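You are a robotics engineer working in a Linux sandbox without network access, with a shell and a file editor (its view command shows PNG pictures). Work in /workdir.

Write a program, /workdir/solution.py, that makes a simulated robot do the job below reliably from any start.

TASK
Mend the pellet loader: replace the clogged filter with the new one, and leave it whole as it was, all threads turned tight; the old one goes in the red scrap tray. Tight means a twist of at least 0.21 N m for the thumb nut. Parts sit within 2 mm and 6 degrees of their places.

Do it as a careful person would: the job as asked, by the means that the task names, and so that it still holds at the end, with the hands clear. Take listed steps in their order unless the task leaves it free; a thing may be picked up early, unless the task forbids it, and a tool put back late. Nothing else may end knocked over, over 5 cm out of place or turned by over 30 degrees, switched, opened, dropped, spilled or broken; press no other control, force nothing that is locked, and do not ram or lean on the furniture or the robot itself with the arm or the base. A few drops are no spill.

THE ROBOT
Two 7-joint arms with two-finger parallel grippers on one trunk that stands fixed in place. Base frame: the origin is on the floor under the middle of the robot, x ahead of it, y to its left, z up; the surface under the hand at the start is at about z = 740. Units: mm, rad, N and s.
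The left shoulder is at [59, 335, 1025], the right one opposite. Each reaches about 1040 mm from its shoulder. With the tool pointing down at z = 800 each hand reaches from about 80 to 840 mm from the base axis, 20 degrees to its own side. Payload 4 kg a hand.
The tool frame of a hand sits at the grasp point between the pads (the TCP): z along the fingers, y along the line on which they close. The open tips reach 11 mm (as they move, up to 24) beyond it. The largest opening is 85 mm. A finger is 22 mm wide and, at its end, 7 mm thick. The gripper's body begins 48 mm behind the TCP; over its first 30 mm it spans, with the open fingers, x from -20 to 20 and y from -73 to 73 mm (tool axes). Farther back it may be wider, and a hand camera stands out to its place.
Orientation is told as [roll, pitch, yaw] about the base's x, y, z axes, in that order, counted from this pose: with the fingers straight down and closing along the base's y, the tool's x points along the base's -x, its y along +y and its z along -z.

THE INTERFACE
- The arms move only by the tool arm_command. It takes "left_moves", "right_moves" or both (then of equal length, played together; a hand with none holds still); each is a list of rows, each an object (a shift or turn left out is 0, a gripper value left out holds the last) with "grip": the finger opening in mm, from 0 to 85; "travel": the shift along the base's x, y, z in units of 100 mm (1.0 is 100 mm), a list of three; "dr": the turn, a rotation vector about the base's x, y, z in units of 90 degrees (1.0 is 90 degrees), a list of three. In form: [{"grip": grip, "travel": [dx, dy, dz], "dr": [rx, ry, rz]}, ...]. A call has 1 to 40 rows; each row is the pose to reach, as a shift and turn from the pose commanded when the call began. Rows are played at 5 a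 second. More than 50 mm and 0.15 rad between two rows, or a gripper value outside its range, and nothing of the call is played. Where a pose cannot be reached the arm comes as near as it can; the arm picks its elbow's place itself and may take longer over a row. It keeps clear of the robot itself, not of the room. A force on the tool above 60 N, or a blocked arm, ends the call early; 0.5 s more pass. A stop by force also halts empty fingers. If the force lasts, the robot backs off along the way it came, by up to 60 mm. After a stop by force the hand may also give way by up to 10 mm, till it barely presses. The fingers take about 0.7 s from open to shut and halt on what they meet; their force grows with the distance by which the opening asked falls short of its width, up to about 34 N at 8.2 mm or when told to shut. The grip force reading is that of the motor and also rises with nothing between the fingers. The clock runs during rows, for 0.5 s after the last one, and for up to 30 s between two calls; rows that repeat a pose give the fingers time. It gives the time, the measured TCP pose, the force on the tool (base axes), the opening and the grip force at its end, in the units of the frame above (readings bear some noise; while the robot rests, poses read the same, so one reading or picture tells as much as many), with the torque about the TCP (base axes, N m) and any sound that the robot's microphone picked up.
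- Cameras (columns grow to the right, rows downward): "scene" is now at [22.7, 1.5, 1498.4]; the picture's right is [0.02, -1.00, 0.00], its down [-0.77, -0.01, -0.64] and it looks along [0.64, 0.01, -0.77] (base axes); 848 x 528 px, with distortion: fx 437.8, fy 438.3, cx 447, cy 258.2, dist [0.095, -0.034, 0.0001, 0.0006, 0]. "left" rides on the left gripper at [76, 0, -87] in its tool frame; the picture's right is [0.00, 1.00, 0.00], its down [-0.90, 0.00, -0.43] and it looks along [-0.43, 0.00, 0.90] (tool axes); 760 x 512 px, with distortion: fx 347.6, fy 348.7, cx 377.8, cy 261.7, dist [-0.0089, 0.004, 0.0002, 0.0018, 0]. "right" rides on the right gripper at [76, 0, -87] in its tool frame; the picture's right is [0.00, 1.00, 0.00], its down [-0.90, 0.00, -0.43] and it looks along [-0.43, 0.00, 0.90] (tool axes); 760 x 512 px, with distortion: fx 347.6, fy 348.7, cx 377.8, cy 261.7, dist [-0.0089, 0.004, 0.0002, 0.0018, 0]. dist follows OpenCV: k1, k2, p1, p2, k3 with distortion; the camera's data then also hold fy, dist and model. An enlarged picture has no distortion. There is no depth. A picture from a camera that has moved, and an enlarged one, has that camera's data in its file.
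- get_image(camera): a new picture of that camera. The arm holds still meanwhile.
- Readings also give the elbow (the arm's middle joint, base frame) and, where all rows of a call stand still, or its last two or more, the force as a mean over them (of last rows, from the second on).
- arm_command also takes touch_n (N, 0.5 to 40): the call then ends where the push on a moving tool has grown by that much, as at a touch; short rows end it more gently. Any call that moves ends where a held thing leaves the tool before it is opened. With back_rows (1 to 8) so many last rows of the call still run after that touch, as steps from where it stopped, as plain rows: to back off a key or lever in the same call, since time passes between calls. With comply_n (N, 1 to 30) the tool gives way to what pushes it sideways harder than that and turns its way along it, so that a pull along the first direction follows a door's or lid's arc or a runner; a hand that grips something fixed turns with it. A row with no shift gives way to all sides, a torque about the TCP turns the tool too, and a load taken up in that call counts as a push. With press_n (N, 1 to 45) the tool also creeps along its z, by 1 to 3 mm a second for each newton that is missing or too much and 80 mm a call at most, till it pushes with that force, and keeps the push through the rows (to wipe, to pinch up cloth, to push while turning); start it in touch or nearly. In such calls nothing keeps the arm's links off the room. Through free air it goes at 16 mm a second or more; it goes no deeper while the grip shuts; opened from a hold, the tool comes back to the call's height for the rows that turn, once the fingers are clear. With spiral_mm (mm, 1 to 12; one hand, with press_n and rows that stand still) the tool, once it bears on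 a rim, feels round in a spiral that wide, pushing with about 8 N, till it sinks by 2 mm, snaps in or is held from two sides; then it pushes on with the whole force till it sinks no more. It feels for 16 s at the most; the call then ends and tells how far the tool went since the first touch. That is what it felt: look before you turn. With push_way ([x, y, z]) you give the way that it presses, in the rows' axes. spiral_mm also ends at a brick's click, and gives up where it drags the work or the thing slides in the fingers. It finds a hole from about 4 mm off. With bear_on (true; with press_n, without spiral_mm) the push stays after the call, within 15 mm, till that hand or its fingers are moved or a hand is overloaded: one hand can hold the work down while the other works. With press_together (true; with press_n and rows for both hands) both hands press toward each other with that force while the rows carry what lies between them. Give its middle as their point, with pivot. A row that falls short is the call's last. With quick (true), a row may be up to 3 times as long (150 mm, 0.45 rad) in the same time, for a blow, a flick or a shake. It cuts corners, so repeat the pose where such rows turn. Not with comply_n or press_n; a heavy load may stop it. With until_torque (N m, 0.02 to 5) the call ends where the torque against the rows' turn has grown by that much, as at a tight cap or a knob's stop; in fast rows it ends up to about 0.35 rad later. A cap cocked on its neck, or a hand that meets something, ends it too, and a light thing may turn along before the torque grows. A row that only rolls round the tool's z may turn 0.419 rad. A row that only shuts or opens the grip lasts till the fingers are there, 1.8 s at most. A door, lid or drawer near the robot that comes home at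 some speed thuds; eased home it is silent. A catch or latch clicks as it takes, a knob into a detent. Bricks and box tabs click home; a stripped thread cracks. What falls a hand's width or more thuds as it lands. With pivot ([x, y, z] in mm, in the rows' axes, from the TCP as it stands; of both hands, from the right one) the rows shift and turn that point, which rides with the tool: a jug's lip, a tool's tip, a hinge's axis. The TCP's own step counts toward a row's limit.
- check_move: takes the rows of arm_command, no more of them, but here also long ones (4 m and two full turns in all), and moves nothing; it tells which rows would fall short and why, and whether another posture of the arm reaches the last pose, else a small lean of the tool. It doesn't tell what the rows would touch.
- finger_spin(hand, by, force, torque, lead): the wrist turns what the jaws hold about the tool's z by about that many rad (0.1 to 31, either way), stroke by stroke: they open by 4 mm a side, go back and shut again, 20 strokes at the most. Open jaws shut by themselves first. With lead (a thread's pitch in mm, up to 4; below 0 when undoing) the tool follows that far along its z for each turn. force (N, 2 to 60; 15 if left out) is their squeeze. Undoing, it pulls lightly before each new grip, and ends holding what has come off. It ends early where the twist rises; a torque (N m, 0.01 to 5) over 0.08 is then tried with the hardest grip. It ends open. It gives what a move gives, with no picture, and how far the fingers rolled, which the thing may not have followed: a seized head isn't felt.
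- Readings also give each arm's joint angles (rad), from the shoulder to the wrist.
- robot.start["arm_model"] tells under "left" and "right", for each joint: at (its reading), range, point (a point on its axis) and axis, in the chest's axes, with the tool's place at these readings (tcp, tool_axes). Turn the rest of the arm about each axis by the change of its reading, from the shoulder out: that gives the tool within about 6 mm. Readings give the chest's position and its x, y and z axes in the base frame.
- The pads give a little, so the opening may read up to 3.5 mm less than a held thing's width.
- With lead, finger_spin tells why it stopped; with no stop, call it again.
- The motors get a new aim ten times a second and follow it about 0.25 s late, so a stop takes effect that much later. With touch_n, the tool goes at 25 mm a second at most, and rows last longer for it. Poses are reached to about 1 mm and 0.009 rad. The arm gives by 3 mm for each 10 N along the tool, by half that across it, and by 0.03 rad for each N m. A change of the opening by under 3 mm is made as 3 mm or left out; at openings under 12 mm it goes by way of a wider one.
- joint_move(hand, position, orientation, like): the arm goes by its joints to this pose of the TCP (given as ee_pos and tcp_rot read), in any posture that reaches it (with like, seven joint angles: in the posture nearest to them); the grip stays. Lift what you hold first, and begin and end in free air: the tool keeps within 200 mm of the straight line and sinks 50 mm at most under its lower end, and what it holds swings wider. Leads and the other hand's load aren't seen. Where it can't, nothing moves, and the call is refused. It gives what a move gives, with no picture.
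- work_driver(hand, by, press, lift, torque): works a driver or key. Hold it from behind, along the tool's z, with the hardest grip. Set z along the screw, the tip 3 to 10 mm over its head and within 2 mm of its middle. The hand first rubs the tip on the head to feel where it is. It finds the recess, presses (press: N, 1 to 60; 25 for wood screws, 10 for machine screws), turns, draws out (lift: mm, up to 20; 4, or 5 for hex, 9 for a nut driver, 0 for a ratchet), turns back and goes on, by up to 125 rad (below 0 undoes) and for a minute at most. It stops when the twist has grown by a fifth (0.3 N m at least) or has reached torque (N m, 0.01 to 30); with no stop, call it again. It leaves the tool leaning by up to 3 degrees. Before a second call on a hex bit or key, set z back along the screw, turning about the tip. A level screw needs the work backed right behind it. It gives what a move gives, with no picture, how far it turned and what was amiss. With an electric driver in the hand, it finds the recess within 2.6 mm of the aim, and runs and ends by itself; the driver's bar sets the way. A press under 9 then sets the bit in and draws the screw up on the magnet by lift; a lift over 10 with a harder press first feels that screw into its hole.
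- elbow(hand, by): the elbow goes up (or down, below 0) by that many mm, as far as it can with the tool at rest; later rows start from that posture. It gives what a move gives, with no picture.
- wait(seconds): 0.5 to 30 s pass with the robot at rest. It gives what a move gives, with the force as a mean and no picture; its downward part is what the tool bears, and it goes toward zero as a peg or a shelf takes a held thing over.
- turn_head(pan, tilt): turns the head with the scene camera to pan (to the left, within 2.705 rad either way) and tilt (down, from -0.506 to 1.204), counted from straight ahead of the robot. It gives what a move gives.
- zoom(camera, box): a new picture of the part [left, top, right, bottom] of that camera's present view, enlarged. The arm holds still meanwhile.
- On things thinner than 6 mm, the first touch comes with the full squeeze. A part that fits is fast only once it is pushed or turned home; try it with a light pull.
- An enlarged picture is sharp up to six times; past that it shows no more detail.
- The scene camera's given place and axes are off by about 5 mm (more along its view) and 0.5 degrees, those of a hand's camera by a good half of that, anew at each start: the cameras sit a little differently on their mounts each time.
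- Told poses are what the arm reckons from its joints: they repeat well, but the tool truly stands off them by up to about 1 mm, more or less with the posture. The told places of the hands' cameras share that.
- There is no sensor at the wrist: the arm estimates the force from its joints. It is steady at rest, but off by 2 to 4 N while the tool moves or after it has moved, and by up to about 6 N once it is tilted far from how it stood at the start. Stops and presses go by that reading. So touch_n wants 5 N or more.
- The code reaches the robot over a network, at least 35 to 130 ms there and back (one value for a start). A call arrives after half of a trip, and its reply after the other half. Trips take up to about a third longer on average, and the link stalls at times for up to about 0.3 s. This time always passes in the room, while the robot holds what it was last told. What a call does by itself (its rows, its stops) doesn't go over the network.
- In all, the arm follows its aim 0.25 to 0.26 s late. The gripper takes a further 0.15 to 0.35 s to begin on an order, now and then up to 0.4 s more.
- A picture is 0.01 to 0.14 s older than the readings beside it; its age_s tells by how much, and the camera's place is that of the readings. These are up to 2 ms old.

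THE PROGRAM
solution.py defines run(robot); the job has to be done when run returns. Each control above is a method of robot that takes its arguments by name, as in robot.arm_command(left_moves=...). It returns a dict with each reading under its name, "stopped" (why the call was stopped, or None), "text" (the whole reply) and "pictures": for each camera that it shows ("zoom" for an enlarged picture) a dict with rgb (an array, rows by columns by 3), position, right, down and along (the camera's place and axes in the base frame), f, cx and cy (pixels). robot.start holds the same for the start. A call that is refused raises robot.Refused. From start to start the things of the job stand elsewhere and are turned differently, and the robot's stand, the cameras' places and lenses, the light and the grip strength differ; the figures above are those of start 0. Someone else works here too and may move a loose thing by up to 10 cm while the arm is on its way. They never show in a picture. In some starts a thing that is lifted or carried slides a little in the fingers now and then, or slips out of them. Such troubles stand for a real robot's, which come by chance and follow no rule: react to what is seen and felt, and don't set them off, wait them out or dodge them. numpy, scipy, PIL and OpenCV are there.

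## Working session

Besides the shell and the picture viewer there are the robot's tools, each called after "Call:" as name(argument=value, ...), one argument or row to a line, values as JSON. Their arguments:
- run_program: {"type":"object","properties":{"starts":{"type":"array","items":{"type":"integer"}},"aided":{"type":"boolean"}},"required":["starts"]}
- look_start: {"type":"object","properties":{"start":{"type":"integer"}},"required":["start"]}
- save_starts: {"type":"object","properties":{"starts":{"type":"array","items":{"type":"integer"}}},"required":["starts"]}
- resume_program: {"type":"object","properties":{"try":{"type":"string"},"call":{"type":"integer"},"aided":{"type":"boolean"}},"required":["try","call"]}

Start 0 reads:
clock: 0.0
left_ee_pos: [485.1, 244.4, 1069.4]
left_tcp_rot: [0.0, 0.0, -0.002]
left_contact_force: [0.0, 0.0, 0.0]
left_ft_torque: [0.0, 0.0, 0.0]
left_grip_width: 85.1
left_finger_force: 0.1
left_joint angles: [-0.112, 0.33, -0.44, 1.417, 0.14, 1.424, 2.817]
left_elbow: [193.0, 351.2, 1424.0]
right_ee_pos: [360.3, -107.2, 1165.2]
right_tcp_rot: [0.0, 0.001, 0.0]
right_contact_force: [0.0, 0.0, 0.0]
right_ft_torque: [0.0, 0.0, 0.0]
right_grip_width: 85.1
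right_finger_force: 0.1
right_joint angles: [0.576, 0.15, -0.073, 1.314, 0.01, 1.679, 2.496]
right_elbow: [114.9, -300.9, 1441.1]
chest position: [-0.0, -0.1, 1024.7]
chest axes: [[1.0, 0.0, 0.0], [0.0, 1.0, 0.0], [0.0, 0.0, 1.0]]
head pan, tilt: [0.017, 0.883]
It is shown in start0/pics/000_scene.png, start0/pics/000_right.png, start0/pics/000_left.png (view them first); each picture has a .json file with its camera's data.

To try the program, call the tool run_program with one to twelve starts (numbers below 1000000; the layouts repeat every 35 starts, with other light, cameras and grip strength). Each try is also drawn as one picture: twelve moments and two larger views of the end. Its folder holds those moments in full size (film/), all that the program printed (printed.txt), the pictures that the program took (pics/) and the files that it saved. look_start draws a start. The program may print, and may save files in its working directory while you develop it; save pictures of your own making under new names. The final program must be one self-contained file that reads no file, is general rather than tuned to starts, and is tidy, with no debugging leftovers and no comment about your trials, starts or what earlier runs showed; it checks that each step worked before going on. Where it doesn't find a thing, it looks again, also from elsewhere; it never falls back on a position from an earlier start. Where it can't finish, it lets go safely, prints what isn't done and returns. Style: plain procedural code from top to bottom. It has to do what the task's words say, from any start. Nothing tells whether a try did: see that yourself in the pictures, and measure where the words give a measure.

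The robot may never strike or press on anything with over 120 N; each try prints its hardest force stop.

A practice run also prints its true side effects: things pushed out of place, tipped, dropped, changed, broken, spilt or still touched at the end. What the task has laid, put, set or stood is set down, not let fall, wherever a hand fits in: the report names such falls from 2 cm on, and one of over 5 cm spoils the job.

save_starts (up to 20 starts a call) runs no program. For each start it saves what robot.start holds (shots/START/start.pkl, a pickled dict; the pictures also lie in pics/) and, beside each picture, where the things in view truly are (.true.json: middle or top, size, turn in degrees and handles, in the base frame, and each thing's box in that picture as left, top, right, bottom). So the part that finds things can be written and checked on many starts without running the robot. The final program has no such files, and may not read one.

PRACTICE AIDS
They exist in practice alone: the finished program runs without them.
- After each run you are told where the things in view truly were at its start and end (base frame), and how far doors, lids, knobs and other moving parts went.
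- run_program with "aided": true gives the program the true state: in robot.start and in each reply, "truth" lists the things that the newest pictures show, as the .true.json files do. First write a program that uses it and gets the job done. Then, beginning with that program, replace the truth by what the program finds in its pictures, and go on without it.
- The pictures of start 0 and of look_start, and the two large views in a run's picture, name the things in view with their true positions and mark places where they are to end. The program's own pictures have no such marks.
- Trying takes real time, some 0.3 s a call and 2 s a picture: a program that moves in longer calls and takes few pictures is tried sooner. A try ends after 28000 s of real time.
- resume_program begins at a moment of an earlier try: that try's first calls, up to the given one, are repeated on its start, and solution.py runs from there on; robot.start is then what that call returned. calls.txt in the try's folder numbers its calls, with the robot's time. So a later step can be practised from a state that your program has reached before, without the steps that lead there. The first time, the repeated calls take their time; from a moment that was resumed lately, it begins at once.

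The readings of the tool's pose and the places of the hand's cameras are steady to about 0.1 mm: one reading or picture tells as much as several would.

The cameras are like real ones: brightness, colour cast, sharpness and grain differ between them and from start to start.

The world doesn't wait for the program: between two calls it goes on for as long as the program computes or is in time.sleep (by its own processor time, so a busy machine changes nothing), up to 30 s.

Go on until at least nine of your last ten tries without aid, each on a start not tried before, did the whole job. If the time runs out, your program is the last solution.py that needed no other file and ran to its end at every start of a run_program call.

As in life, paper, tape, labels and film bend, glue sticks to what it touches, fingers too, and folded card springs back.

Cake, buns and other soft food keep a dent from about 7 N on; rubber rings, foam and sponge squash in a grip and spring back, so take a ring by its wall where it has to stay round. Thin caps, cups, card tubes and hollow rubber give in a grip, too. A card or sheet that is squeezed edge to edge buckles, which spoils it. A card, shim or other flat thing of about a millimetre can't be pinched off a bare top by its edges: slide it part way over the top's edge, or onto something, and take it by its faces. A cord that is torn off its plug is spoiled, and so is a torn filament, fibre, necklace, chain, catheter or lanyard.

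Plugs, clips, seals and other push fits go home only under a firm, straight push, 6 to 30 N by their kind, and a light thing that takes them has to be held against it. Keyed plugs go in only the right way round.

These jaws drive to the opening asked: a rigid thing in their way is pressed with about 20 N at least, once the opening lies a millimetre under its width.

```bash
cd /workdir; ls -laR . | head -50; for f in start0/pics/*.json; do echo $f; cat $f; echo; done; nproc; free -g; python3 -V
```

```text
.:
total 16
drwxr-xr-x  4 agent agent 4096 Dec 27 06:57 .
drwxr-xr-x 22 root  root  4096 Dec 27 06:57 ..
drwxr-xr-x  2 agent agent 4096 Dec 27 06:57 pics
drwxr-xr-x  3 agent agent 4096 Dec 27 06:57 start0

./pics:
total 8
drwxr-xr-x 2 agent agent 4096 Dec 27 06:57 .
drwxr-xr-x 4 agent agent 4096 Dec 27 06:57 ..

./start0:
total 12
drwxr-xr-x 3 agent agent 4096 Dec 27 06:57 .
drwxr-xr-x 4 agent agent 4096 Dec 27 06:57 ..
drwxr-xr-x 2 agent agent 4096 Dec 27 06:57 pics

./start0/pics:
total 1652
drwxr-xr-x 2 agent agent   4096 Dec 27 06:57 .
drwxr-xr-x 3 agent agent   4096 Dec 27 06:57 ..
-rw-r--r-- 1 agent agent    270 Jan  1  1970 000_left.json
-rw-r--r-- 1 agent agent 490080 Jan  1  1970 000_left.png
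-rw-r--r-- 1 agent agent    269 Jan  1  1970 000_right.json
-rw-r--r-- 1 agent agent 549208 Jan  1  1970 000_right.png
-rw-r--r-- 1 agent agent    268 Jan  1  1970 000_scene.json
-rw-r--r-- 1 agent agent 624884 Jan  1  1970 000_scene.png
start0/pics/000_left.json
{"position": [408.3, 245.2, 1156.1], "right": [0.0023, 1.0, 0.0002], "down": [0.9017, -0.0021, 0.4324], "along": [0.4324, -0.0008, -0.9017], "f": 347.6, "cx": 377.8, "cy": 261.7, "fy": 348.7, "dist": [-0.0089, 0.004, 0.0002, 0.0018, 0], "model": "radial", "age_s": 0.03}
start0/pics/000_right.json
{"position": [283.8, -107.7, 1252.5], "right": [-0.0007, 1.0, 0.0003], "down": [0.9024, 0.0005, 0.431], "along": [0.431, 0.0005, -0.9024], "f": 347.6, "cx": 377.8, "cy": 261.7, "fy": 348.7, "dist": [-0.0089, 0.004, 0.0002, 0.0018, 0], "model": "radial", "age_s": 0.032}
start0/pics/000_scene.json
{"position": [22.7, 1.5, 1498.4], "right": [0.0181, -0.9998, 0.0], "down": [-0.7722, -0.014, -0.6353], "along": [0.6352, 0.0115, -0.7723], "f": 437.8, "cx": 447.0, "cy": 258.2, "fy": 438.3, "dist": [0.095, -0.034, 0.0001, 0.0006, 0], "model": "radial", "age_s": 0.037}
2
               total        used        free      shared  buff/cache   available
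Mem:               3           0           3           0           0           3
Swap:              0           0           0
Python 3.13.15
```

View /workdir/start0/pics/000_scene.png

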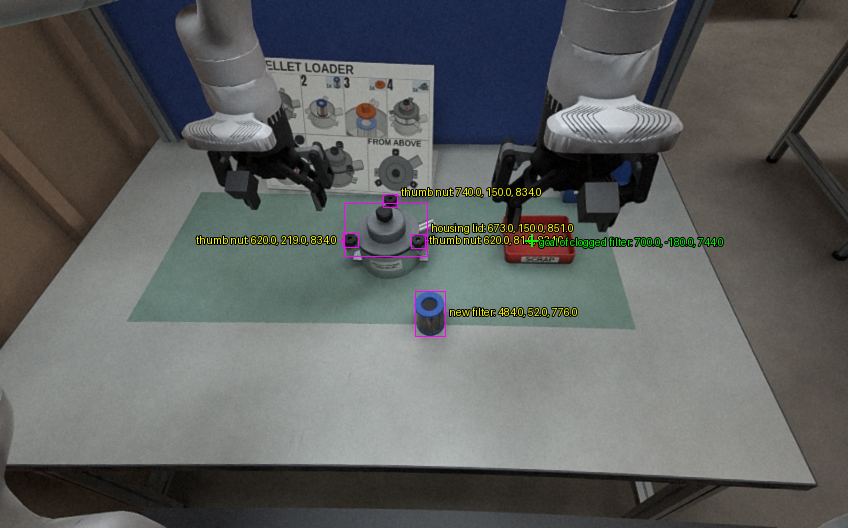

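View /workdir/start0/pics/000_right.png

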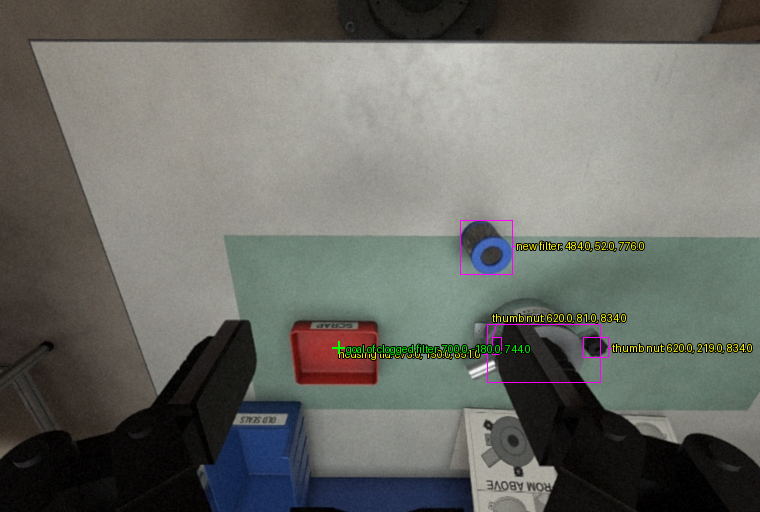

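View /workdir/start0/pics/000_left.png

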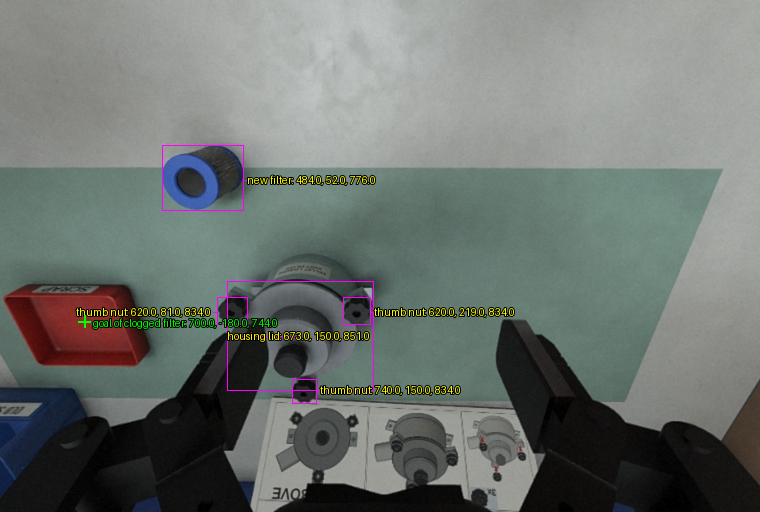

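Call:
save_starts(
  starts=[0,1,2,3,4,5,6,7,8,9,10,11,12,13,14,15,16,17,18,19],
)

```text
shots/0: start.pkl, pics/000_scene.true.json, pics/000_right.true.json, pics/000_left.true.json
shots/1: start.pkl, pics/000_scene.true.json, pics/000_right.true.json, pics/000_left.true.json
shots/2: start.pkl, pics/000_scene.true.json, pics/000_right.true.json, pics/000_left.true.json
shots/3: start.pkl, pics/000_scene.true.json, pics/000_right.true.json, pics/000_left.true.json
shots/4: start.pkl, pics/000_scene.true.json, pics/000_right.true.json, pics/000_left.true.json
shots/5: start.pkl, pics/000_scene.true.json, pics/000_right.true.json, pics/000_left.true.json
shots/6: start.pkl, pics/000_scene.true.json, pics/000_right.true.json, pics/000_left.true.json
shots/7: start.pkl, pics/000_scene.true.json, pics/000_right.true.json, pics/000_left.true.json
shots/8: start.pkl, pics/000_scene.true.json, pics/000_right.true.json, pics/000_left.true.json
shots/9: start.pkl, pics/000_scene.true.json, pics/000_right.true.json, pics/000_left.true.json
shots/10: start.pkl, pics/000_scene.true.json, pics/000_right.true.json, pics/000_left.true.json
shots/11: start.pkl, pics/000_scene.true.json, pics/000_right.true.json, pics/000_left.true.json
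shots/12: start.pkl, pics/000_scene.true.json, pics/000_right.true.json, pics/000_left.true.json
shots/13: start.pkl, pics/000_scene.true.json, pics/000_right.true.json, pics/000_left.true.json
shots/14: start.pkl, pics/000_scene.true.json, pics/000_right.true.json, pics/000_left.true.json
shots/15: start.pkl, pics/000_scene.true.json, pics/000_right.true.json, pics/000_left.true.json
shots/16: start.pkl, pics/000_scene.true.json, pics/000_right.true.json, pics/000_left.true.json
shots/17: start.pkl, pics/000_scene.true.json, pics/000_right.true.json, pics/000_left.true.json
shots/18: start.pkl, pics/000_scene.true.json, pics/000_right.true.json, pics/000_left.true.json
shots/19: start.pkl, pics/000_scene.true.json, pics/000_right.true.json, pics/000_left.true.json
```

Call:
look_start(
  start=1,
)

```text
clock: 0.0
left_ee_pos: [379.4, 260.7, 1142.8]
left_tcp_rot: [-0.002, -0.002, 0.001]
left_contact_force: [0.0, 0.0, 0.0]
left_ft_torque: [0.0, 0.0, 0.0]
left_grip_width: 85.1
left_finger_force: 0.1
left_joint angles: [2.122, -0.492, 1.267, 1.546, 0.475, 1.733, 2.328]
left_elbow: [170.0, 489.8, 1398.1]
right_ee_pos: [431.8, -155.4, 1067.0]
right_tcp_rot: [0.0, 0.0, 0.002]
right_contact_force: [0.0, 0.0, 0.0]
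right_ft_torque: [0.0, 0.0, 0.0]
right_grip_width: 85.1
right_finger_force: 0.1
right_joint angles: [-0.117, 0.333, -0.773, 1.489, 0.232, 1.414, 2.477]
right_elbow: [192.0, -352.9, 1424.0]
chest position: [-0.1, -0.1, 1024.8]
chest axes: [[1.0, 0.0, 0.0], [0.0, 1.0, 0.0], [0.0, 0.0, 1.0]]
head pan, tilt: [-0.056, 0.869]
pictures: runs/002_start1/pics/000_scene.png, runs/002_start1/pics/000_right.png, runs/002_start1/pics/000_left.png
```

```bash
cd /workdir; ls shots/0 shots/0/pics; cat shots/0/pics/000_scene.true.json; echo; python3 -c "
import pickle
d=pickle.load(open('shots/0/start.pkl','rb'))
for k,v in d.items():
    if k=='pictures':
        for c,p in v.items(): print(c,{a:(b.shape if hasattr(b,'shape') else b) for a,b in p.items()})
    else: print(k,repr(v))
"
```

```text
shots/0:
pics
start.pkl

shots/0/pics:
000_left.json
000_left.png
000_left.true.json
000_right.json
000_right.png
000_right.true.json
000_scene.json
000_scene.png
000_scene.true.json
{"time_s": 0.0, "things": [{"name": "new filter", "centre": [484.0, 52.0, 776.0], "size": [56.0, 56.0, 72.0], "yaw": 12.0, "tilt": 0, "foot_top_z": [740.0, 812.0], "box": [415, 291, 445, 336]}, {"name": "housing lid", "centre": [673.0, 150.0, 851.0], "size": [174.0, 162.0, 63.0], "yaw": -90.0, "tilt": 0, "foot_top_z": [820.0, 883.0], "box": [344, 203, 427, 256]}, {"name": "thumb nut", "centre": [740.0, 150.0, 834.0], "size": [30.0, 30.0, 18.0], "yaw": -90.0, "tilt": 0, "foot_top_z": [825.0, 843.0], "box": [383, 194, 397, 207]}, {"name": "thumb nut", "centre": [620.0, 219.0, 834.0], "size": [30.0, 30.0, 18.0], "yaw": -90.0, "tilt": 0, "foot_top_z": [825.0, 843.0], "box": [343, 233, 358, 247]}, {"name": "thumb nut", "centre": [620.0, 81.0, 834.0], "size": [30.0, 30.0, 18.0], "yaw": -90.0, "tilt": 0, "foot_top_z":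 [825.0, 843.0], "box": [411, 234, 425, 248]}, {"name": "red scrap tray", "top": [700.0, -180.0, 744.0], "size": [144.0, 114.0], "yaw": -90.0}]}
stopped None
text 'clock: 0.0\nleft_ee_pos: [485.1, 244.4, 1069.4]\nleft_tcp_rot: [0.0, 0.0, -0.002]\nleft_contact_force: [0.0, 0.0, 0.0]\nleft_ft_torque: [0.0, 0.0, 0.0]\nleft_grip_width: 85.1\nleft_finger_force: 0.1\nleft_joint angles: [-0.112, 0.33, -0.44, 1.417, 0.14, 1.424, 2.817]\nleft_elbow: [193.0, 351.2, 1424.0]\nright_ee_pos: [360.3, -107.2, 1165.2]\nright_tcp_rot: [0.0, 0.001, 0.0]\nright_contact_force: [0.0, 0.0, 0.0]\nright_ft_torque: [0.0, 0.0, 0.0]\nright_grip_width: 85.1\nright_finger_force: 0.1\nright_joint angles: [0.576, 0.15, -0.073, 1.314, 0.01, 1.679, 2.496]\nright_elbow: [114.9, -300.9, 1441.1]\nchest position: [-0.0, -0.1, 1024.7]\nchest axes: [[1.0, 0.0, 0.0], [0.0, 1.0, 0.0], [0.0, 0.0, 1.0]]\nhead pan, tilt: [0.017, 0.883]'
clock 0.0
left_ee_pos [485.1, 244.4, 1069.4]
left_tcp_rot [0.0, 0.0, -0.002]
left_contact_force [0.0, 0.0, 0.0]
left_ft_torque [0.0, 0.0, 0.0]
left_grip_width 85.1
left_finger_force 0.1
left_joint angles [-0.112, 0.33, -0.44, 1.417, 0.14, 1.424, 2.817]
left_elbow [193.0, 351.2, 1424.0]
right_ee_pos [360.3, -107.2, 1165.2]
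right_tcp_rot [0.0, 0.001, 0.0]
right_contact_force [0.0, 0.0, 0.0]
right_ft_torque [0.0, 0.0, 0.0]
right_grip_width 85.1
right_finger_force 0.1
right_joint angles [0.576, 0.15, -0.073, 1.314, 0.01, 1.679, 2.496]
right_elbow [114.9, -300.9, 1441.1]
chest position [-0.0, -0.1, 1024.7]
chest axes [[1.0, 0.0, 0.0], [0.0, 1.0, 0.0], [0.0, 0.0, 1.0]]
head pan, tilt [0.017, 0.883]
scene {'position': (3,), 'right': (3,), 'down': (3,), 'along': (3,), 'f': 437.8, 'cx': 447.0, 'cy': 258.2, 'fy': 438.3, 'dist': (5,), 'model': 'radial', 'age_s': 0.037, 'rgb': (528, 848, 3)}
right {'position': (3,), 'right': (3,), 'down': (3,), 'along': (3,), 'f': 347.6, 'cx': 377.8, 'cy': 261.7, 'fy': 348.7, 'dist': (5,), 'model': 'radial', 'age_s': 0.032, 'rgb': (512, 760, 3)}
left {'position': (3,), 'right': (3,), 'down': (3,), 'along': (3,), 'f': 347.6, 'cx': 377.8, 'cy': 261.7, 'fy': 348.7, 'dist': (5,), 'model': 'radial', 'age_s': 0.03, 'rgb': (512, 760, 3)}
arm_model {'left': {'at': [-0.11135, 0.33074, -0.43965, 1.41686, 0.13998, 1.42419, 2.81626], 'range': [[-3.05433, 3.05433], [-2.19911, 2.19911], [-3.05433, 3.05433], [0.03491, 2.53073], [-3.05433, 3.05433], [-2.04204, 2.04204], [-3.05433, 3.05433]], 'point': [[60.0, 330.0, -128.4], [59.4, 335.3, 0.0], [126.6, 349.3, 199.0], [192.6, 350.8, 398.8], [385.9, 278.4, 369.4], [485.1, 244.6, 354.0], [485.1, 244.3, 186.6]], 'axis': [[0.0, 0.0, -1.0], [-0.1111, 0.9938, 0.0], [0.3227, 0.0361, 0.9458], [0.2995, 0.944, -0.1382], [0.9367, -0.3184, -0.1453], [0.3218, 0.9468, -0.0002], [0.0006, -0.0004, -1.0]], 'slides': [False, False, False, False, False, False, False], 'tcp': [485.2, 244.3, 44.5], 'tool_axes': [[-1.0, 0.0023, -0.0006], [0.0023, 1.0, -0.0004], [0.0006, -0.0004, -1.0]]}, 'right': {'at': [0.57509, 0.1494, -0.07278, 1.31423, 0.0103, 1.67901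, 2.49634], 'range': [[-3.05433, 3.05433], [-2.19911, 2.19911], [-3.05433, 3.05433], [0.03491, 2.53073], [-3.05433, 3.05433], [-2.04204, 2.04204], [-3.05433, 3.05433]], 'point': [[60.0, -330.0, -128.4], [62.9, -334.5, 0.0], [92.7, -322.8, 208.0], [115.1, -300.7, 416.1], [276.8, -170.9, 438.6], [360.8, -107.3, 449.9], [360.5, -107.2, 282.5]], 'axis': [[0.0, 0.0, 1.0], [-0.5439, 0.8391, 0.0], [-0.125, -0.081, -0.9888], [-0.6028, 0.7978, 0.0108], [-0.7939, -0.5985, -0.1073], [-0.602, 0.7985, 0.0005], [0.0009, 0.0, 1.0]], 'slides': [False, False, False, False, False, False, False], 'tcp': [360.4, -107.2, 140.4], 'tool_axes': [[-1.0, -0.0008, 0.0009], [-0.0008, 1.0, 0.0], [-0.0009, 0.0, -1.0]]}}
```

Call:
save_starts(
  starts=[20,21,22,23,24,25,26,27,28,29,30,31,32,33,34],
)

```text
shots/20: start.pkl, pics/000_scene.true.json, pics/000_right.true.json, pics/000_left.true.json
shots/21: start.pkl, pics/000_scene.true.json, pics/000_right.true.json, pics/000_left.true.json
shots/22: start.pkl, pics/000_scene.true.json, pics/000_right.true.json, pics/000_left.true.json
shots/23: start.pkl, pics/000_scene.true.json, pics/000_right.true.json, pics/000_left.true.json
shots/24: start.pkl, pics/000_scene.true.json, pics/000_right.true.json, pics/000_left.true.json
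shots/25: start.pkl, pics/000_scene.true.json, pics/000_right.true.json, pics/000_left.true.json
shots/26: start.pkl, pics/000_scene.true.json, pics/000_right.true.json, pics/000_left.true.json
shots/27: start.pkl, pics/000_scene.true.json, pics/000_right.true.json, pics/000_left.true.json
shots/28: start.pkl, pics/000_scene.true.json, pics/000_right.true.json, pics/000_left.true.json
shots/29: start.pkl, pics/000_scene.true.json, pics/000_right.true.json, pics/000_left.true.json
shots/30: start.pkl, pics/000_scene.true.json, pics/000_right.true.json, pics/000_left.true.json
shots/31: start.pkl, pics/000_scene.true.json, pics/000_right.true.json, pics/000_left.true.json
shots/32: start.pkl, pics/000_scene.true.json, pics/000_right.true.json, pics/000_left.true.json
shots/33: start.pkl, pics/000_scene.true.json, pics/000_right.true.json, pics/000_left.true.json
shots/34: start.pkl, pics/000_scene.true.json, pics/000_right.true.json, pics/000_left.true.json
```

View /workdir/runs/002_start1/pics/000_scene.png

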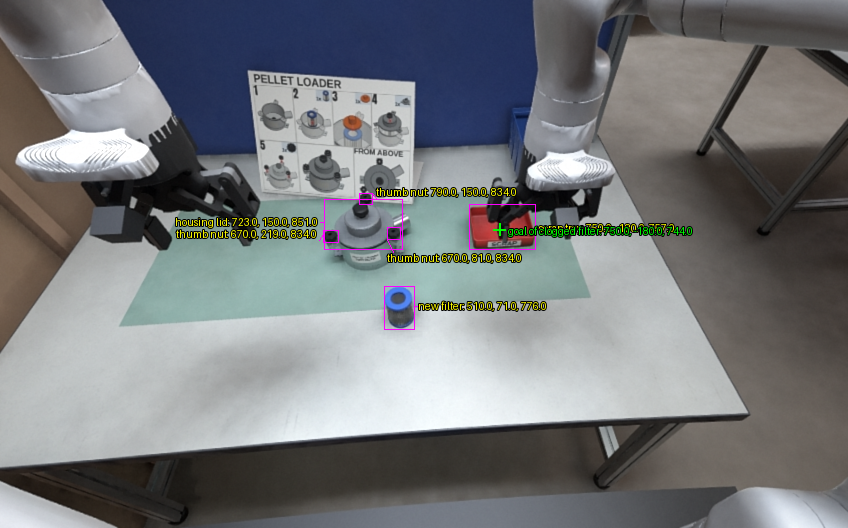

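```bash
cd /workdir; cat > tab.py <<'E'
import json,pickle
for s in range(35):
    th={}
    for c in ['scene','left','right']:
        for t in json.load(open(f'shots/{s}/pics/000_{c}.true.json'))['things']:
            k=(t['name'],tuple(t.get('centre',t.get('top'))))
            th[k]=t
    d=pickle.load(open(f'shots/{s}/start.pkl','rb'))
    print(s,' | '.join(f"{k[0]} {[int(x) for x in k[1]]} y{t['yaw']:.0f}" for k,t in th.items()))
E
python3 tab.py
python3 - <<'E'
from PIL import Image
for k in range(3):
    W=Image.new('RGB',(3*636,4*396))
    for i in range(12):
        s=k*12+i
        if s>=35: break
        W.paste(Image.open(f'/workdir/shots/{s}/pics/000_scene.png').resize((636,396)),((i%3)*636,(i//3)*396))
    W.save(f'/workdir/pics/mont{k}.png')
E
```

```text
0 new filter [484, 52, 776] y12 | housing lid [673, 150, 851] y-90 | thumb nut [740, 150, 834] y-90 | thumb nut [620, 219, 834] y-90 | thumb nut [620, 81, 834] y-90 | red scrap tray [700, -180, 744] y-90
1 new filter [510, 71, 776] y-97 | housing lid [723, 150, 851] y-90 | thumb nut [790, 150, 834] y-90 | thumb nut [670, 219, 834] y-90 | thumb nut [670, 81, 834] y-90 | red scrap tray [750, -180, 744] y-90 | scrap tray [750, -180, 757] y-90
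2 new filter [543, -178, 776] y30 | housing lid [673, 0, 851] y-90 | thumb nut [740, 0, 834] y-90 | thumb nut [620, 70, 834] y-90 | thumb nut [620, -69, 834] y-90 | red scrap tray [668, -236, 744] y-88 | scrap tray [668, -236, 757] y-88
3 new filter [599, -100, 776] y-6 | housing lid [673, 100, 851] y-90 | thumb nut [740, 100, 834] y-90 | thumb nut [620, 169, 834] y-90 | thumb nut [620, 31, 834] y-90 | red scrap tray [700, -230, 744] y-90
4 new filter [506, 96, 776] y-25 | housing lid [673, 0, 851] y-90 | thumb nut [740, 0, 834] y-90 | thumb nut [620, 70, 834] y-90 | thumb nut [620, -69, 834] y-90 | red scrap tray [728, -163, 744] y-166
5 new filter [681, 316, 776] y-44 | housing lid [723, 150, 851] y-90 | thumb nut [790, 150, 834] y-90 | thumb nut [670, 220, 834] y-90 | thumb nut [670, 81, 834] y-90 | red scrap tray [638, -54, 744] y-10 | scrap tray [638, -54, 757] y-10
6 new filter [692, 46, 776] y135 | housing lid [673, 200, 851] y-90 | thumb nut [740, 200, 834] y-90 | thumb nut [620, 270, 834] y-90 | thumb nut [620, 131, 834] y-90 | red scrap tray [700, -130, 744] y-90
7 new filter [576, -176, 776] y-130 | housing lid [673, 0, 851] y-90 | thumb nut [740, 0, 834] y-90 | thumb nut [620, 70, 834] y-90 | thumb nut [620, -69, 834] y-90 | red scrap tray [700, -330, 744] y-90
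8 new filter [555, 8, 776] y-176 | housing lid [673, 100, 851] y-90 | thumb nut [740, 100, 834] y-90 | thumb nut [620, 169, 834] y-90 | thumb nut [620, 31, 834] y-90 | red scrap tray [606, -183, 744] y5 | scrap tray [606, -183, 757] y5
9 new filter [568, 157, 776] y-133 | housing lid [723, 150, 851] y-90 | thumb nut [790, 150, 834] y-90 | thumb nut [670, 219, 834] y-90 | thumb nut [670, 81, 834] y-90 | red scrap tray [573, -109, 744] y-118 | scrap tray [573, -109, 757] y-118
10 new filter [566, 119, 776] y-61 | housing lid [723, 150, 851] y-90 | thumb nut [790, 150, 834] y-90 | thumb nut [670, 219, 834] y-90 | thumb nut [670, 81, 834] y-90 | red scrap tray [750, -180, 744] y-90
11 new filter [747, -46, 776] y175 | housing lid [673, 100, 851] y-90 | thumb nut [740, 100, 834] y-90 | thumb nut [620, 169, 834] y-90 | thumb nut [620, 31, 834] y-90 | red scrap tray [618, -165, 744] y100 | scrap tray [618, -165, 757] y100
12 new filter [582, 196, 776] y74 | housing lid [723, 150, 851] y-90 | thumb nut [790, 150, 834] y-90 | thumb nut [670, 219, 834] y-90 | thumb nut [670, 81, 834] y-90 | red scrap tray [750, -180, 744] y-90
13 new filter [696, -62, 776] y-112 | housing lid [673, 100, 851] y-90 | thumb nut [740, 100, 834] y-90 | thumb nut [620, 170, 834] y-90 | thumb nut [620, 31, 834] y-90 | red scrap tray [700, -230, 744] y-90 | scrap tray [700, -230, 757] y-90
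14 new filter [714, -60, 776] y164 | housing lid [673, 100, 851] y-90 | thumb nut [740, 100, 834] y-90 | thumb nut [620, 170, 834] y-90 | thumb nut [620, 31, 834] y-90 | red scrap tray [700, -230, 744] y-90
15 new filter [607, -86, 776] y168 | housing lid [673, 100, 851] y-90 | thumb nut [740, 100, 834] y-90 | thumb nut [620, 169, 834] y-90 | thumb nut [620, 31, 834] y-90 | red scrap tray [700, -230, 744] y-90
16 new filter [514, 40, 776] y3 | housing lid [673, 0, 851] y-90 | thumb nut [740, 0, 834] y-90 | thumb nut [620, 70, 834] y-90 | thumb nut [620, -69, 834] y-90 | red scrap tray [559, -279, 744] y24 | scrap tray [559, -279, 757] y24
17 new filter [576, -106, 776] y153 | housing lid [673, 100, 851] y-90 | thumb nut [740, 100, 834] y-90 | thumb nut [620, 169, 834] y-90 | thumb nut [620, 31, 834] y-90 | red scrap tray [729, -81, 744] y34 | scrap tray [729, -81, 757] y34
18 new filter [529, 30, 776] y-172 | housing lid [673, 150, 851] y-90 | thumb nut [740, 150, 834] y-90 | thumb nut [620, 219, 834] y-90 | thumb nut [620, 81, 834] y-90 | red scrap tray [700, -180, 744] y-90 | scrap tray [700, -180, 757] y-90
19 new filter [541, -29, 776] y180 | housing lid [673, 0, 851] y-90 | thumb nut [740, 0, 834] y-90 | thumb nut [620, 70, 834] y-90 | thumb nut [620, -69, 834] y-90 | red scrap tray [638, -268, 744] y-106 | scrap tray [638, -268, 757] y-106
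20 new filter [700, -66, 776] y18 | housing lid [673, 100, 851] y-90 | thumb nut [740, 100, 834] y-90 | thumb nut [620, 169, 834] y-90 | thumb nut [620, 31, 834] y-90 | red scrap tray [700, -230, 744] y-90
21 new filter [479, 11, 776] y-70 | housing lid [673, 200, 851] y-90 | thumb nut [740, 200, 834] y-90 | thumb nut [620, 269, 834] y-90 | thumb nut [620, 131, 834] y-90 | red scrap tray [700, -130, 744] y-90 | scrap tray [700, -130, 757] y-90
22 new filter [817, 80, 776] y-29 | housing lid [673, 150, 851] y-90 | thumb nut [740, 150, 834] y-90 | thumb nut [620, 219, 834] y-90 | thumb nut [620, 81, 834] y-90 | red scrap tray [552, -113, 744] y-20 | scrap tray [552, -113, 757] y-20
23 new filter [608, 221, 776] y-174 | housing lid [723, 150, 851] y-90 | thumb nut [790, 150, 834] y-90 | thumb nut [670, 220, 834] y-90 | thumb nut [670, 81, 834] y-90 | red scrap tray [750, -180, 744] y-90
24 new filter [490, -61, 776] y42 | housing lid [673, 0, 851] y-90 | thumb nut [740, 0, 834] y-90 | thumb nut [620, 70, 834] y-90 | thumb nut [620, -69, 834] y-90 | red scrap tray [631, -215, 744] y-89 | scrap tray [631, -215, 757] y-89
25 new filter [543, 204, 776] y-73 | housing lid [673, 200, 851] y-90 | thumb nut [740, 200, 834] y-90 | thumb nut [620, 270, 834] y-90 | thumb nut [620, 131, 834] y-90 | red scrap tray [623, -48, 744] y-19 | scrap tray [623, -48, 757] y-19
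26 new filter [458, -93, 776] y57 | housing lid [673, 100, 851] y-90 | thumb nut [740, 100, 834] y-90 | thumb nut [620, 170, 834] y-90 | thumb nut [620, 31, 834] y-90 | red scrap tray [700, -230, 744] y-90 | scrap tray [700, -230, 757] y-90
27 new filter [538, -168, 776] y-172 | housing lid [673, 100, 851] y-90 | thumb nut [740, 100, 834] y-90 | thumb nut [620, 170, 834] y-90 | thumb nut [620, 31, 834] y-90 | red scrap tray [700, -230, 744] y-90
28 new filter [565, 51, 776] y130 | housing lid [723, 100, 851] y-90 | thumb nut [790, 100, 834] y-90 | thumb nut [670, 169, 834] y-90 | thumb nut [670, 31, 834] y-90 | red scrap tray [750, -230, 744] y-90
29 new filter [513, 27, 776] y106 | housing lid [673, 0, 851] y-90 | thumb nut [740, 0, 834] y-90 | thumb nut [620, 70, 834] y-90 | thumb nut [620, -69, 834] y-90 | red scrap tray [643, -193, 744] y140 | scrap tray [643, -193, 757] y140
30 new filter [822, 139, 776] y108 | housing lid [673, 150, 851] y-90 | thumb nut [740, 150, 834] y-90 | thumb nut [620, 220, 834] y-90 | thumb nut [620, 81, 834] y-90 | red scrap tray [700, -180, 744] y-90
31 new filter [556, -79, 776] y56 | housing lid [723, 150, 851] y-90 | thumb nut [790, 150, 834] y-90 | thumb nut [670, 219, 834] y-90 | thumb nut [670, 81, 834] y-90 | red scrap tray [750, -180, 744] y-90
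32 new filter [732, 97, 776] y-85 | housing lid [673, 0, 851] y-90 | thumb nut [740, 0, 834] y-90 | thumb nut [620, 69, 834] y-90 | thumb nut [620, -69, 834] y-90 | red scrap tray [531, -134, 744] y-174 | scrap tray [531, -134, 757] y-174
33 new filter [549, 128, 776] y-52 | housing lid [673, 0, 851] y-90 | thumb nut [740, 0, 834] y-90 | thumb nut [620, 70, 834] y-90 | thumb nut [620, -69, 834] y-90 | red scrap tray [700, -330, 744] y-90
34 new filter [572, 129, 776] y105 | housing lid [723, 150, 851] y-90 | thumb nut [790, 150, 834] y-90 | thumb nut [670, 219, 834] y-90 | thumb nut [670, 81, 834] y-90 | red scrap tray [657, -73, 744] y35
```

View /workdir/pics/mont0.png

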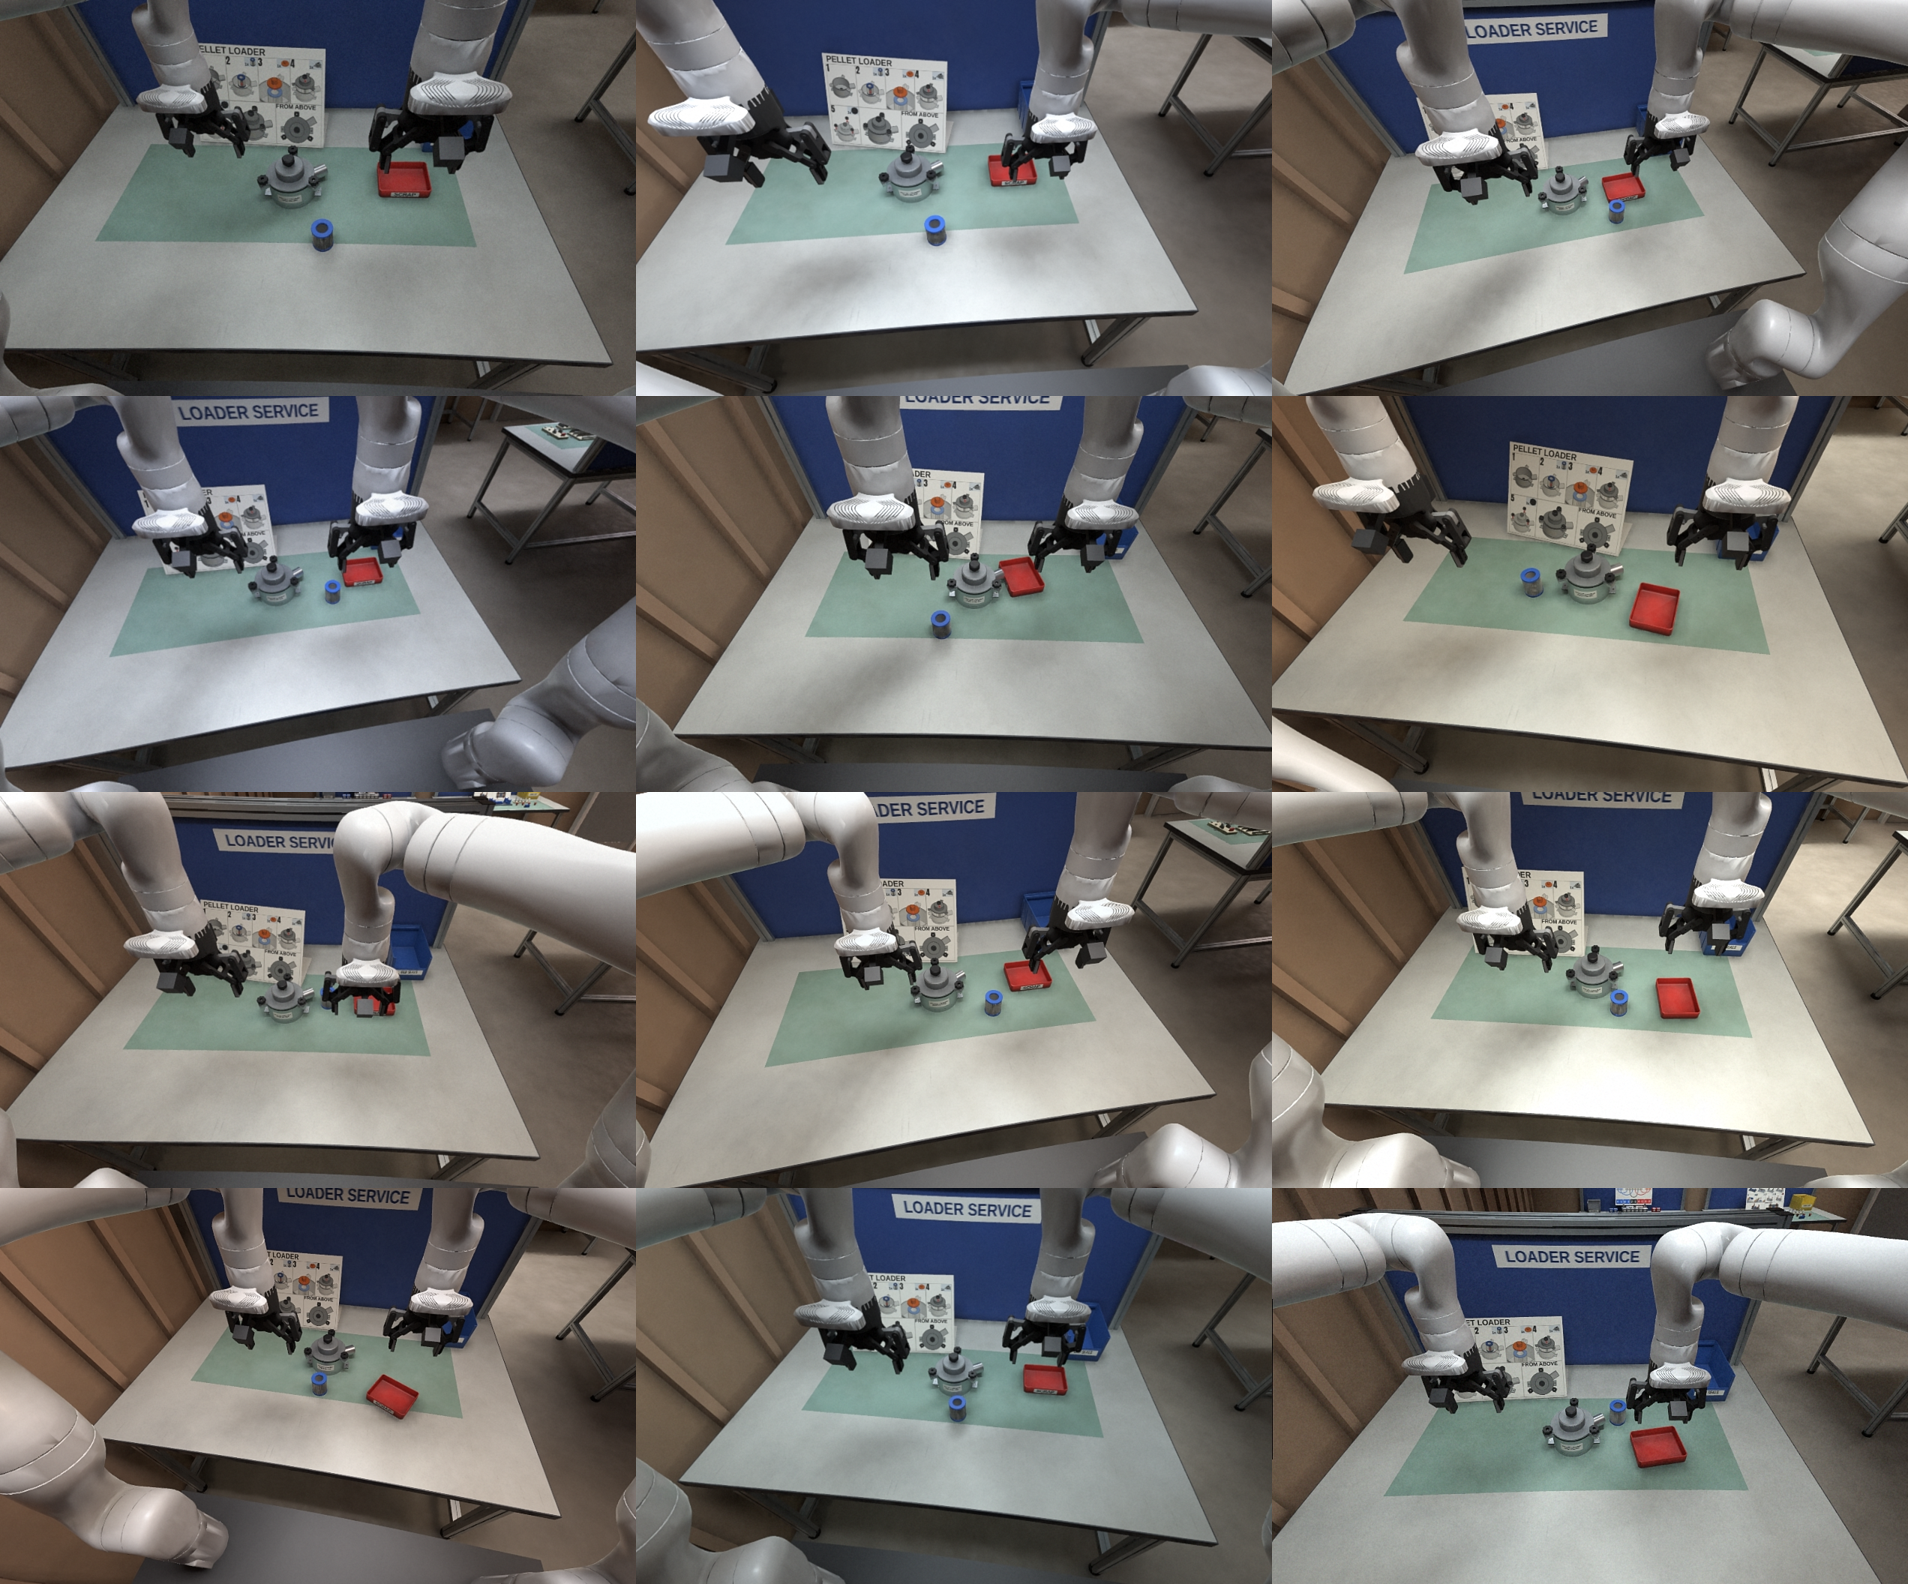

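```bash
cd /workdir; cat > solution.py <<'E'
import numpy as np
def run(robot):
    print(robot.start.get('truth'))
    r=robot.zoom(camera='scene',box=[240,60,430,210])
    print(r['text'])
    print({k:v for k,v in r['pictures']['zoom'].items() if k!='rgb'}, r['pictures']['zoom']['rgb'].shape)
    robot.zoom(camera='scene',box=[250,80,340,140])
    robot.zoom(camera='scene',box=[330,80,420,145])
    robot.zoom(camera='scene',box=[250,135,340,200])
    robot.zoom(camera='scene',box=[330,135,420,205])
    robot.zoom(camera='scene',box=[310,180,430,280])
    robot.zoom(camera='scene',box=[370,275,430,335])
    print([m for m in dir(robot) if not m.startswith('_')])
E
```

```text
(no output)
```

Call:
run_program(
  starts=[1],
  aided=true,
)

```text
start 1: the program ran to its end; ended at 1 s after 7 calls; force stops 0; side effects: none; picture: runs/004_start1/film.png
truly, at the start (base frame, mm): new filter middle [510.0, 71.0, 776.0], turned -97.0 degrees; housing lid middle [723.0, 150.0, 851.0], turned -90.0 degrees; thumb nut middle [790.0, 150.0, 834.0], turned -90.0 degrees; thumb nut middle [670.0, 219.0, 834.0], turned -90.0 degrees; thumb nut middle [670.0, 81.0, 834.0], turned -90.0 degrees; red scrap tray top [750.0, -180.0, 744.0], turned -90.0 degrees; scrap tray middle [750.0, -180.0, 757.0], turned -90.0 degrees
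truly, at the end (base frame, mm): new filter middle [510.0, 71.0, 776.0], turned -97.0 degrees; housing lid middle [723.0, 150.0, 851.0], turned -90.0 degrees; thumb nut middle [790.0, 150.0, 834.0], turned -90.0 degrees; thumb nut middle [670.0, 219.0, 834.0], turned -90.0 degrees; thumb nut middle [670.0, 81.0, 834.0], turned -90.0 degrees; red scrap tray top [750.0, -180.0, 744.0], turned -90.0 degrees; scrap tray middle [750.0, -180.0, 757.0], turned -90.0 degrees
[{'name': 'new filter', 'centre': [510.0, 71.0, 776.0], 'size': [56.0, 56.0, 72.0], 'yaw': -97.0, 'tilt': 0, 'foot_top_z': [740.0, 812.0]}, {'name': 'housing lid', 'centre': [723.0, 150.0, 851.0], 'size': [174.0, 162.0, 63.0], 'yaw': -90.0, 'tilt': 0, 'foot_top_z': [820.0, 883.0]}, {'name': 'thumb nut', 'centre': [790.0, 150.0, 834.0], 'size': [30.0, 30.0, 18.0], 'yaw': -90.0, 'tilt': 0, 'foot_top_z': [825.0, 843.0]}, {'name': 'thumb nut', 'centre': [670.0, 219.0, 834.0], 'size': [30.0, 30.0, 18.0], 'yaw': -90.0, 'tilt': 0, 'foot_top_z': [825.0, 843.0]}, {'name': 'thumb nut', 'centre': [670.0, 81.0, 834.0], 'size': [30.0, 30.0, 18.0], 'yaw': -90.0, 'tilt': 0, 'foot_top_z': [825.0, 843.0]}, {'name': 'red scrap tray', 'top': [750.0, -180.0, 744.0], 'size': [144.0, 114.0], 'yaw': -90.0}, {'name': 'scrap tray', 'centre': [750.0, -180.0, 757.0], 'size': [150.0, 120.0, 35.0], 'yaw': -90.0, 'tilt': 0, 'foot_top_z': [740.0, 775.0]}]
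3.58 times; it has an f, cx and cy of its own
{'position': array([  23.3,   -4.4, 1499.5]), 'right': array([-0.0554, -0.9985,  0.    ]), 'down': array([-0.7626,  0.0423, -0.6455]), 'along': array([ 0.6445, -0.0358, -0.7638]), 'f': 1466.9, 'cx': 817.0, 'cy': 695.6, 'age_s': 0.115} (527, 848, 3)
['Refused', 'start']
```

```bash
cd /workdir; ls -R runs/004_start1; cat runs/004_start1/calls.txt; python3 - <<'E'
from PIL import Image
import glob
fs=sorted(glob.glob('/workdir/runs/004_start1/pics/*zoom.png'))
print(fs)
W=Image.new('RGB',(848*2,527*3))
for i,f in enumerate(fs[1:7]): W.paste(Image.open(f),((i%2)*848,(i//2)*527))
W.save('/workdir/pics/m.png')
E
```

```text
runs/004_start1:
calls.txt
film
film.png
pics
printed.txt
solution.py

runs/004_start1/film:
00_0s.png
01_0s.png
02_0s.png
03_0s.png
04_0s.png
05_0s.png
06_1s.png
07_1s.png
08_1s.png
09_1s.png
10_1s.png
11_1s.png

runs/004_start1/pics:
000_left.json
000_left.png
000_right.json
000_right.png
000_scene.json
000_scene.png
001_zoom.json
001_zoom.png
002_zoom.json
002_zoom.png
003_zoom.json
003_zoom.png
004_zoom.json
004_zoom.png
005_zoom.json
005_zoom.png
006_zoom.json
006_zoom.png
007_zoom.json
007_zoom.png
1 0.1 s zoom
2 0.2 s zoom
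3 0.3 s zoom
4 0.5 s zoom
5 0.6 s zoom
6 0.7 s zoom
7 0.8 s zoom
['/workdir/runs/004_start1/pics/001_zoom.png', '/workdir/runs/004_start1/pics/002_zoom.png', '/workdir/runs/004_start1/pics/003_zoom.png', '/workdir/runs/004_start1/pics/004_zoom.png', '/workdir/runs/004_start1/pics/005_zoom.png', '/workdir/runs/004_start1/pics/006_zoom.png', '/workdir/runs/004_start1/pics/007_zoom.png']
```

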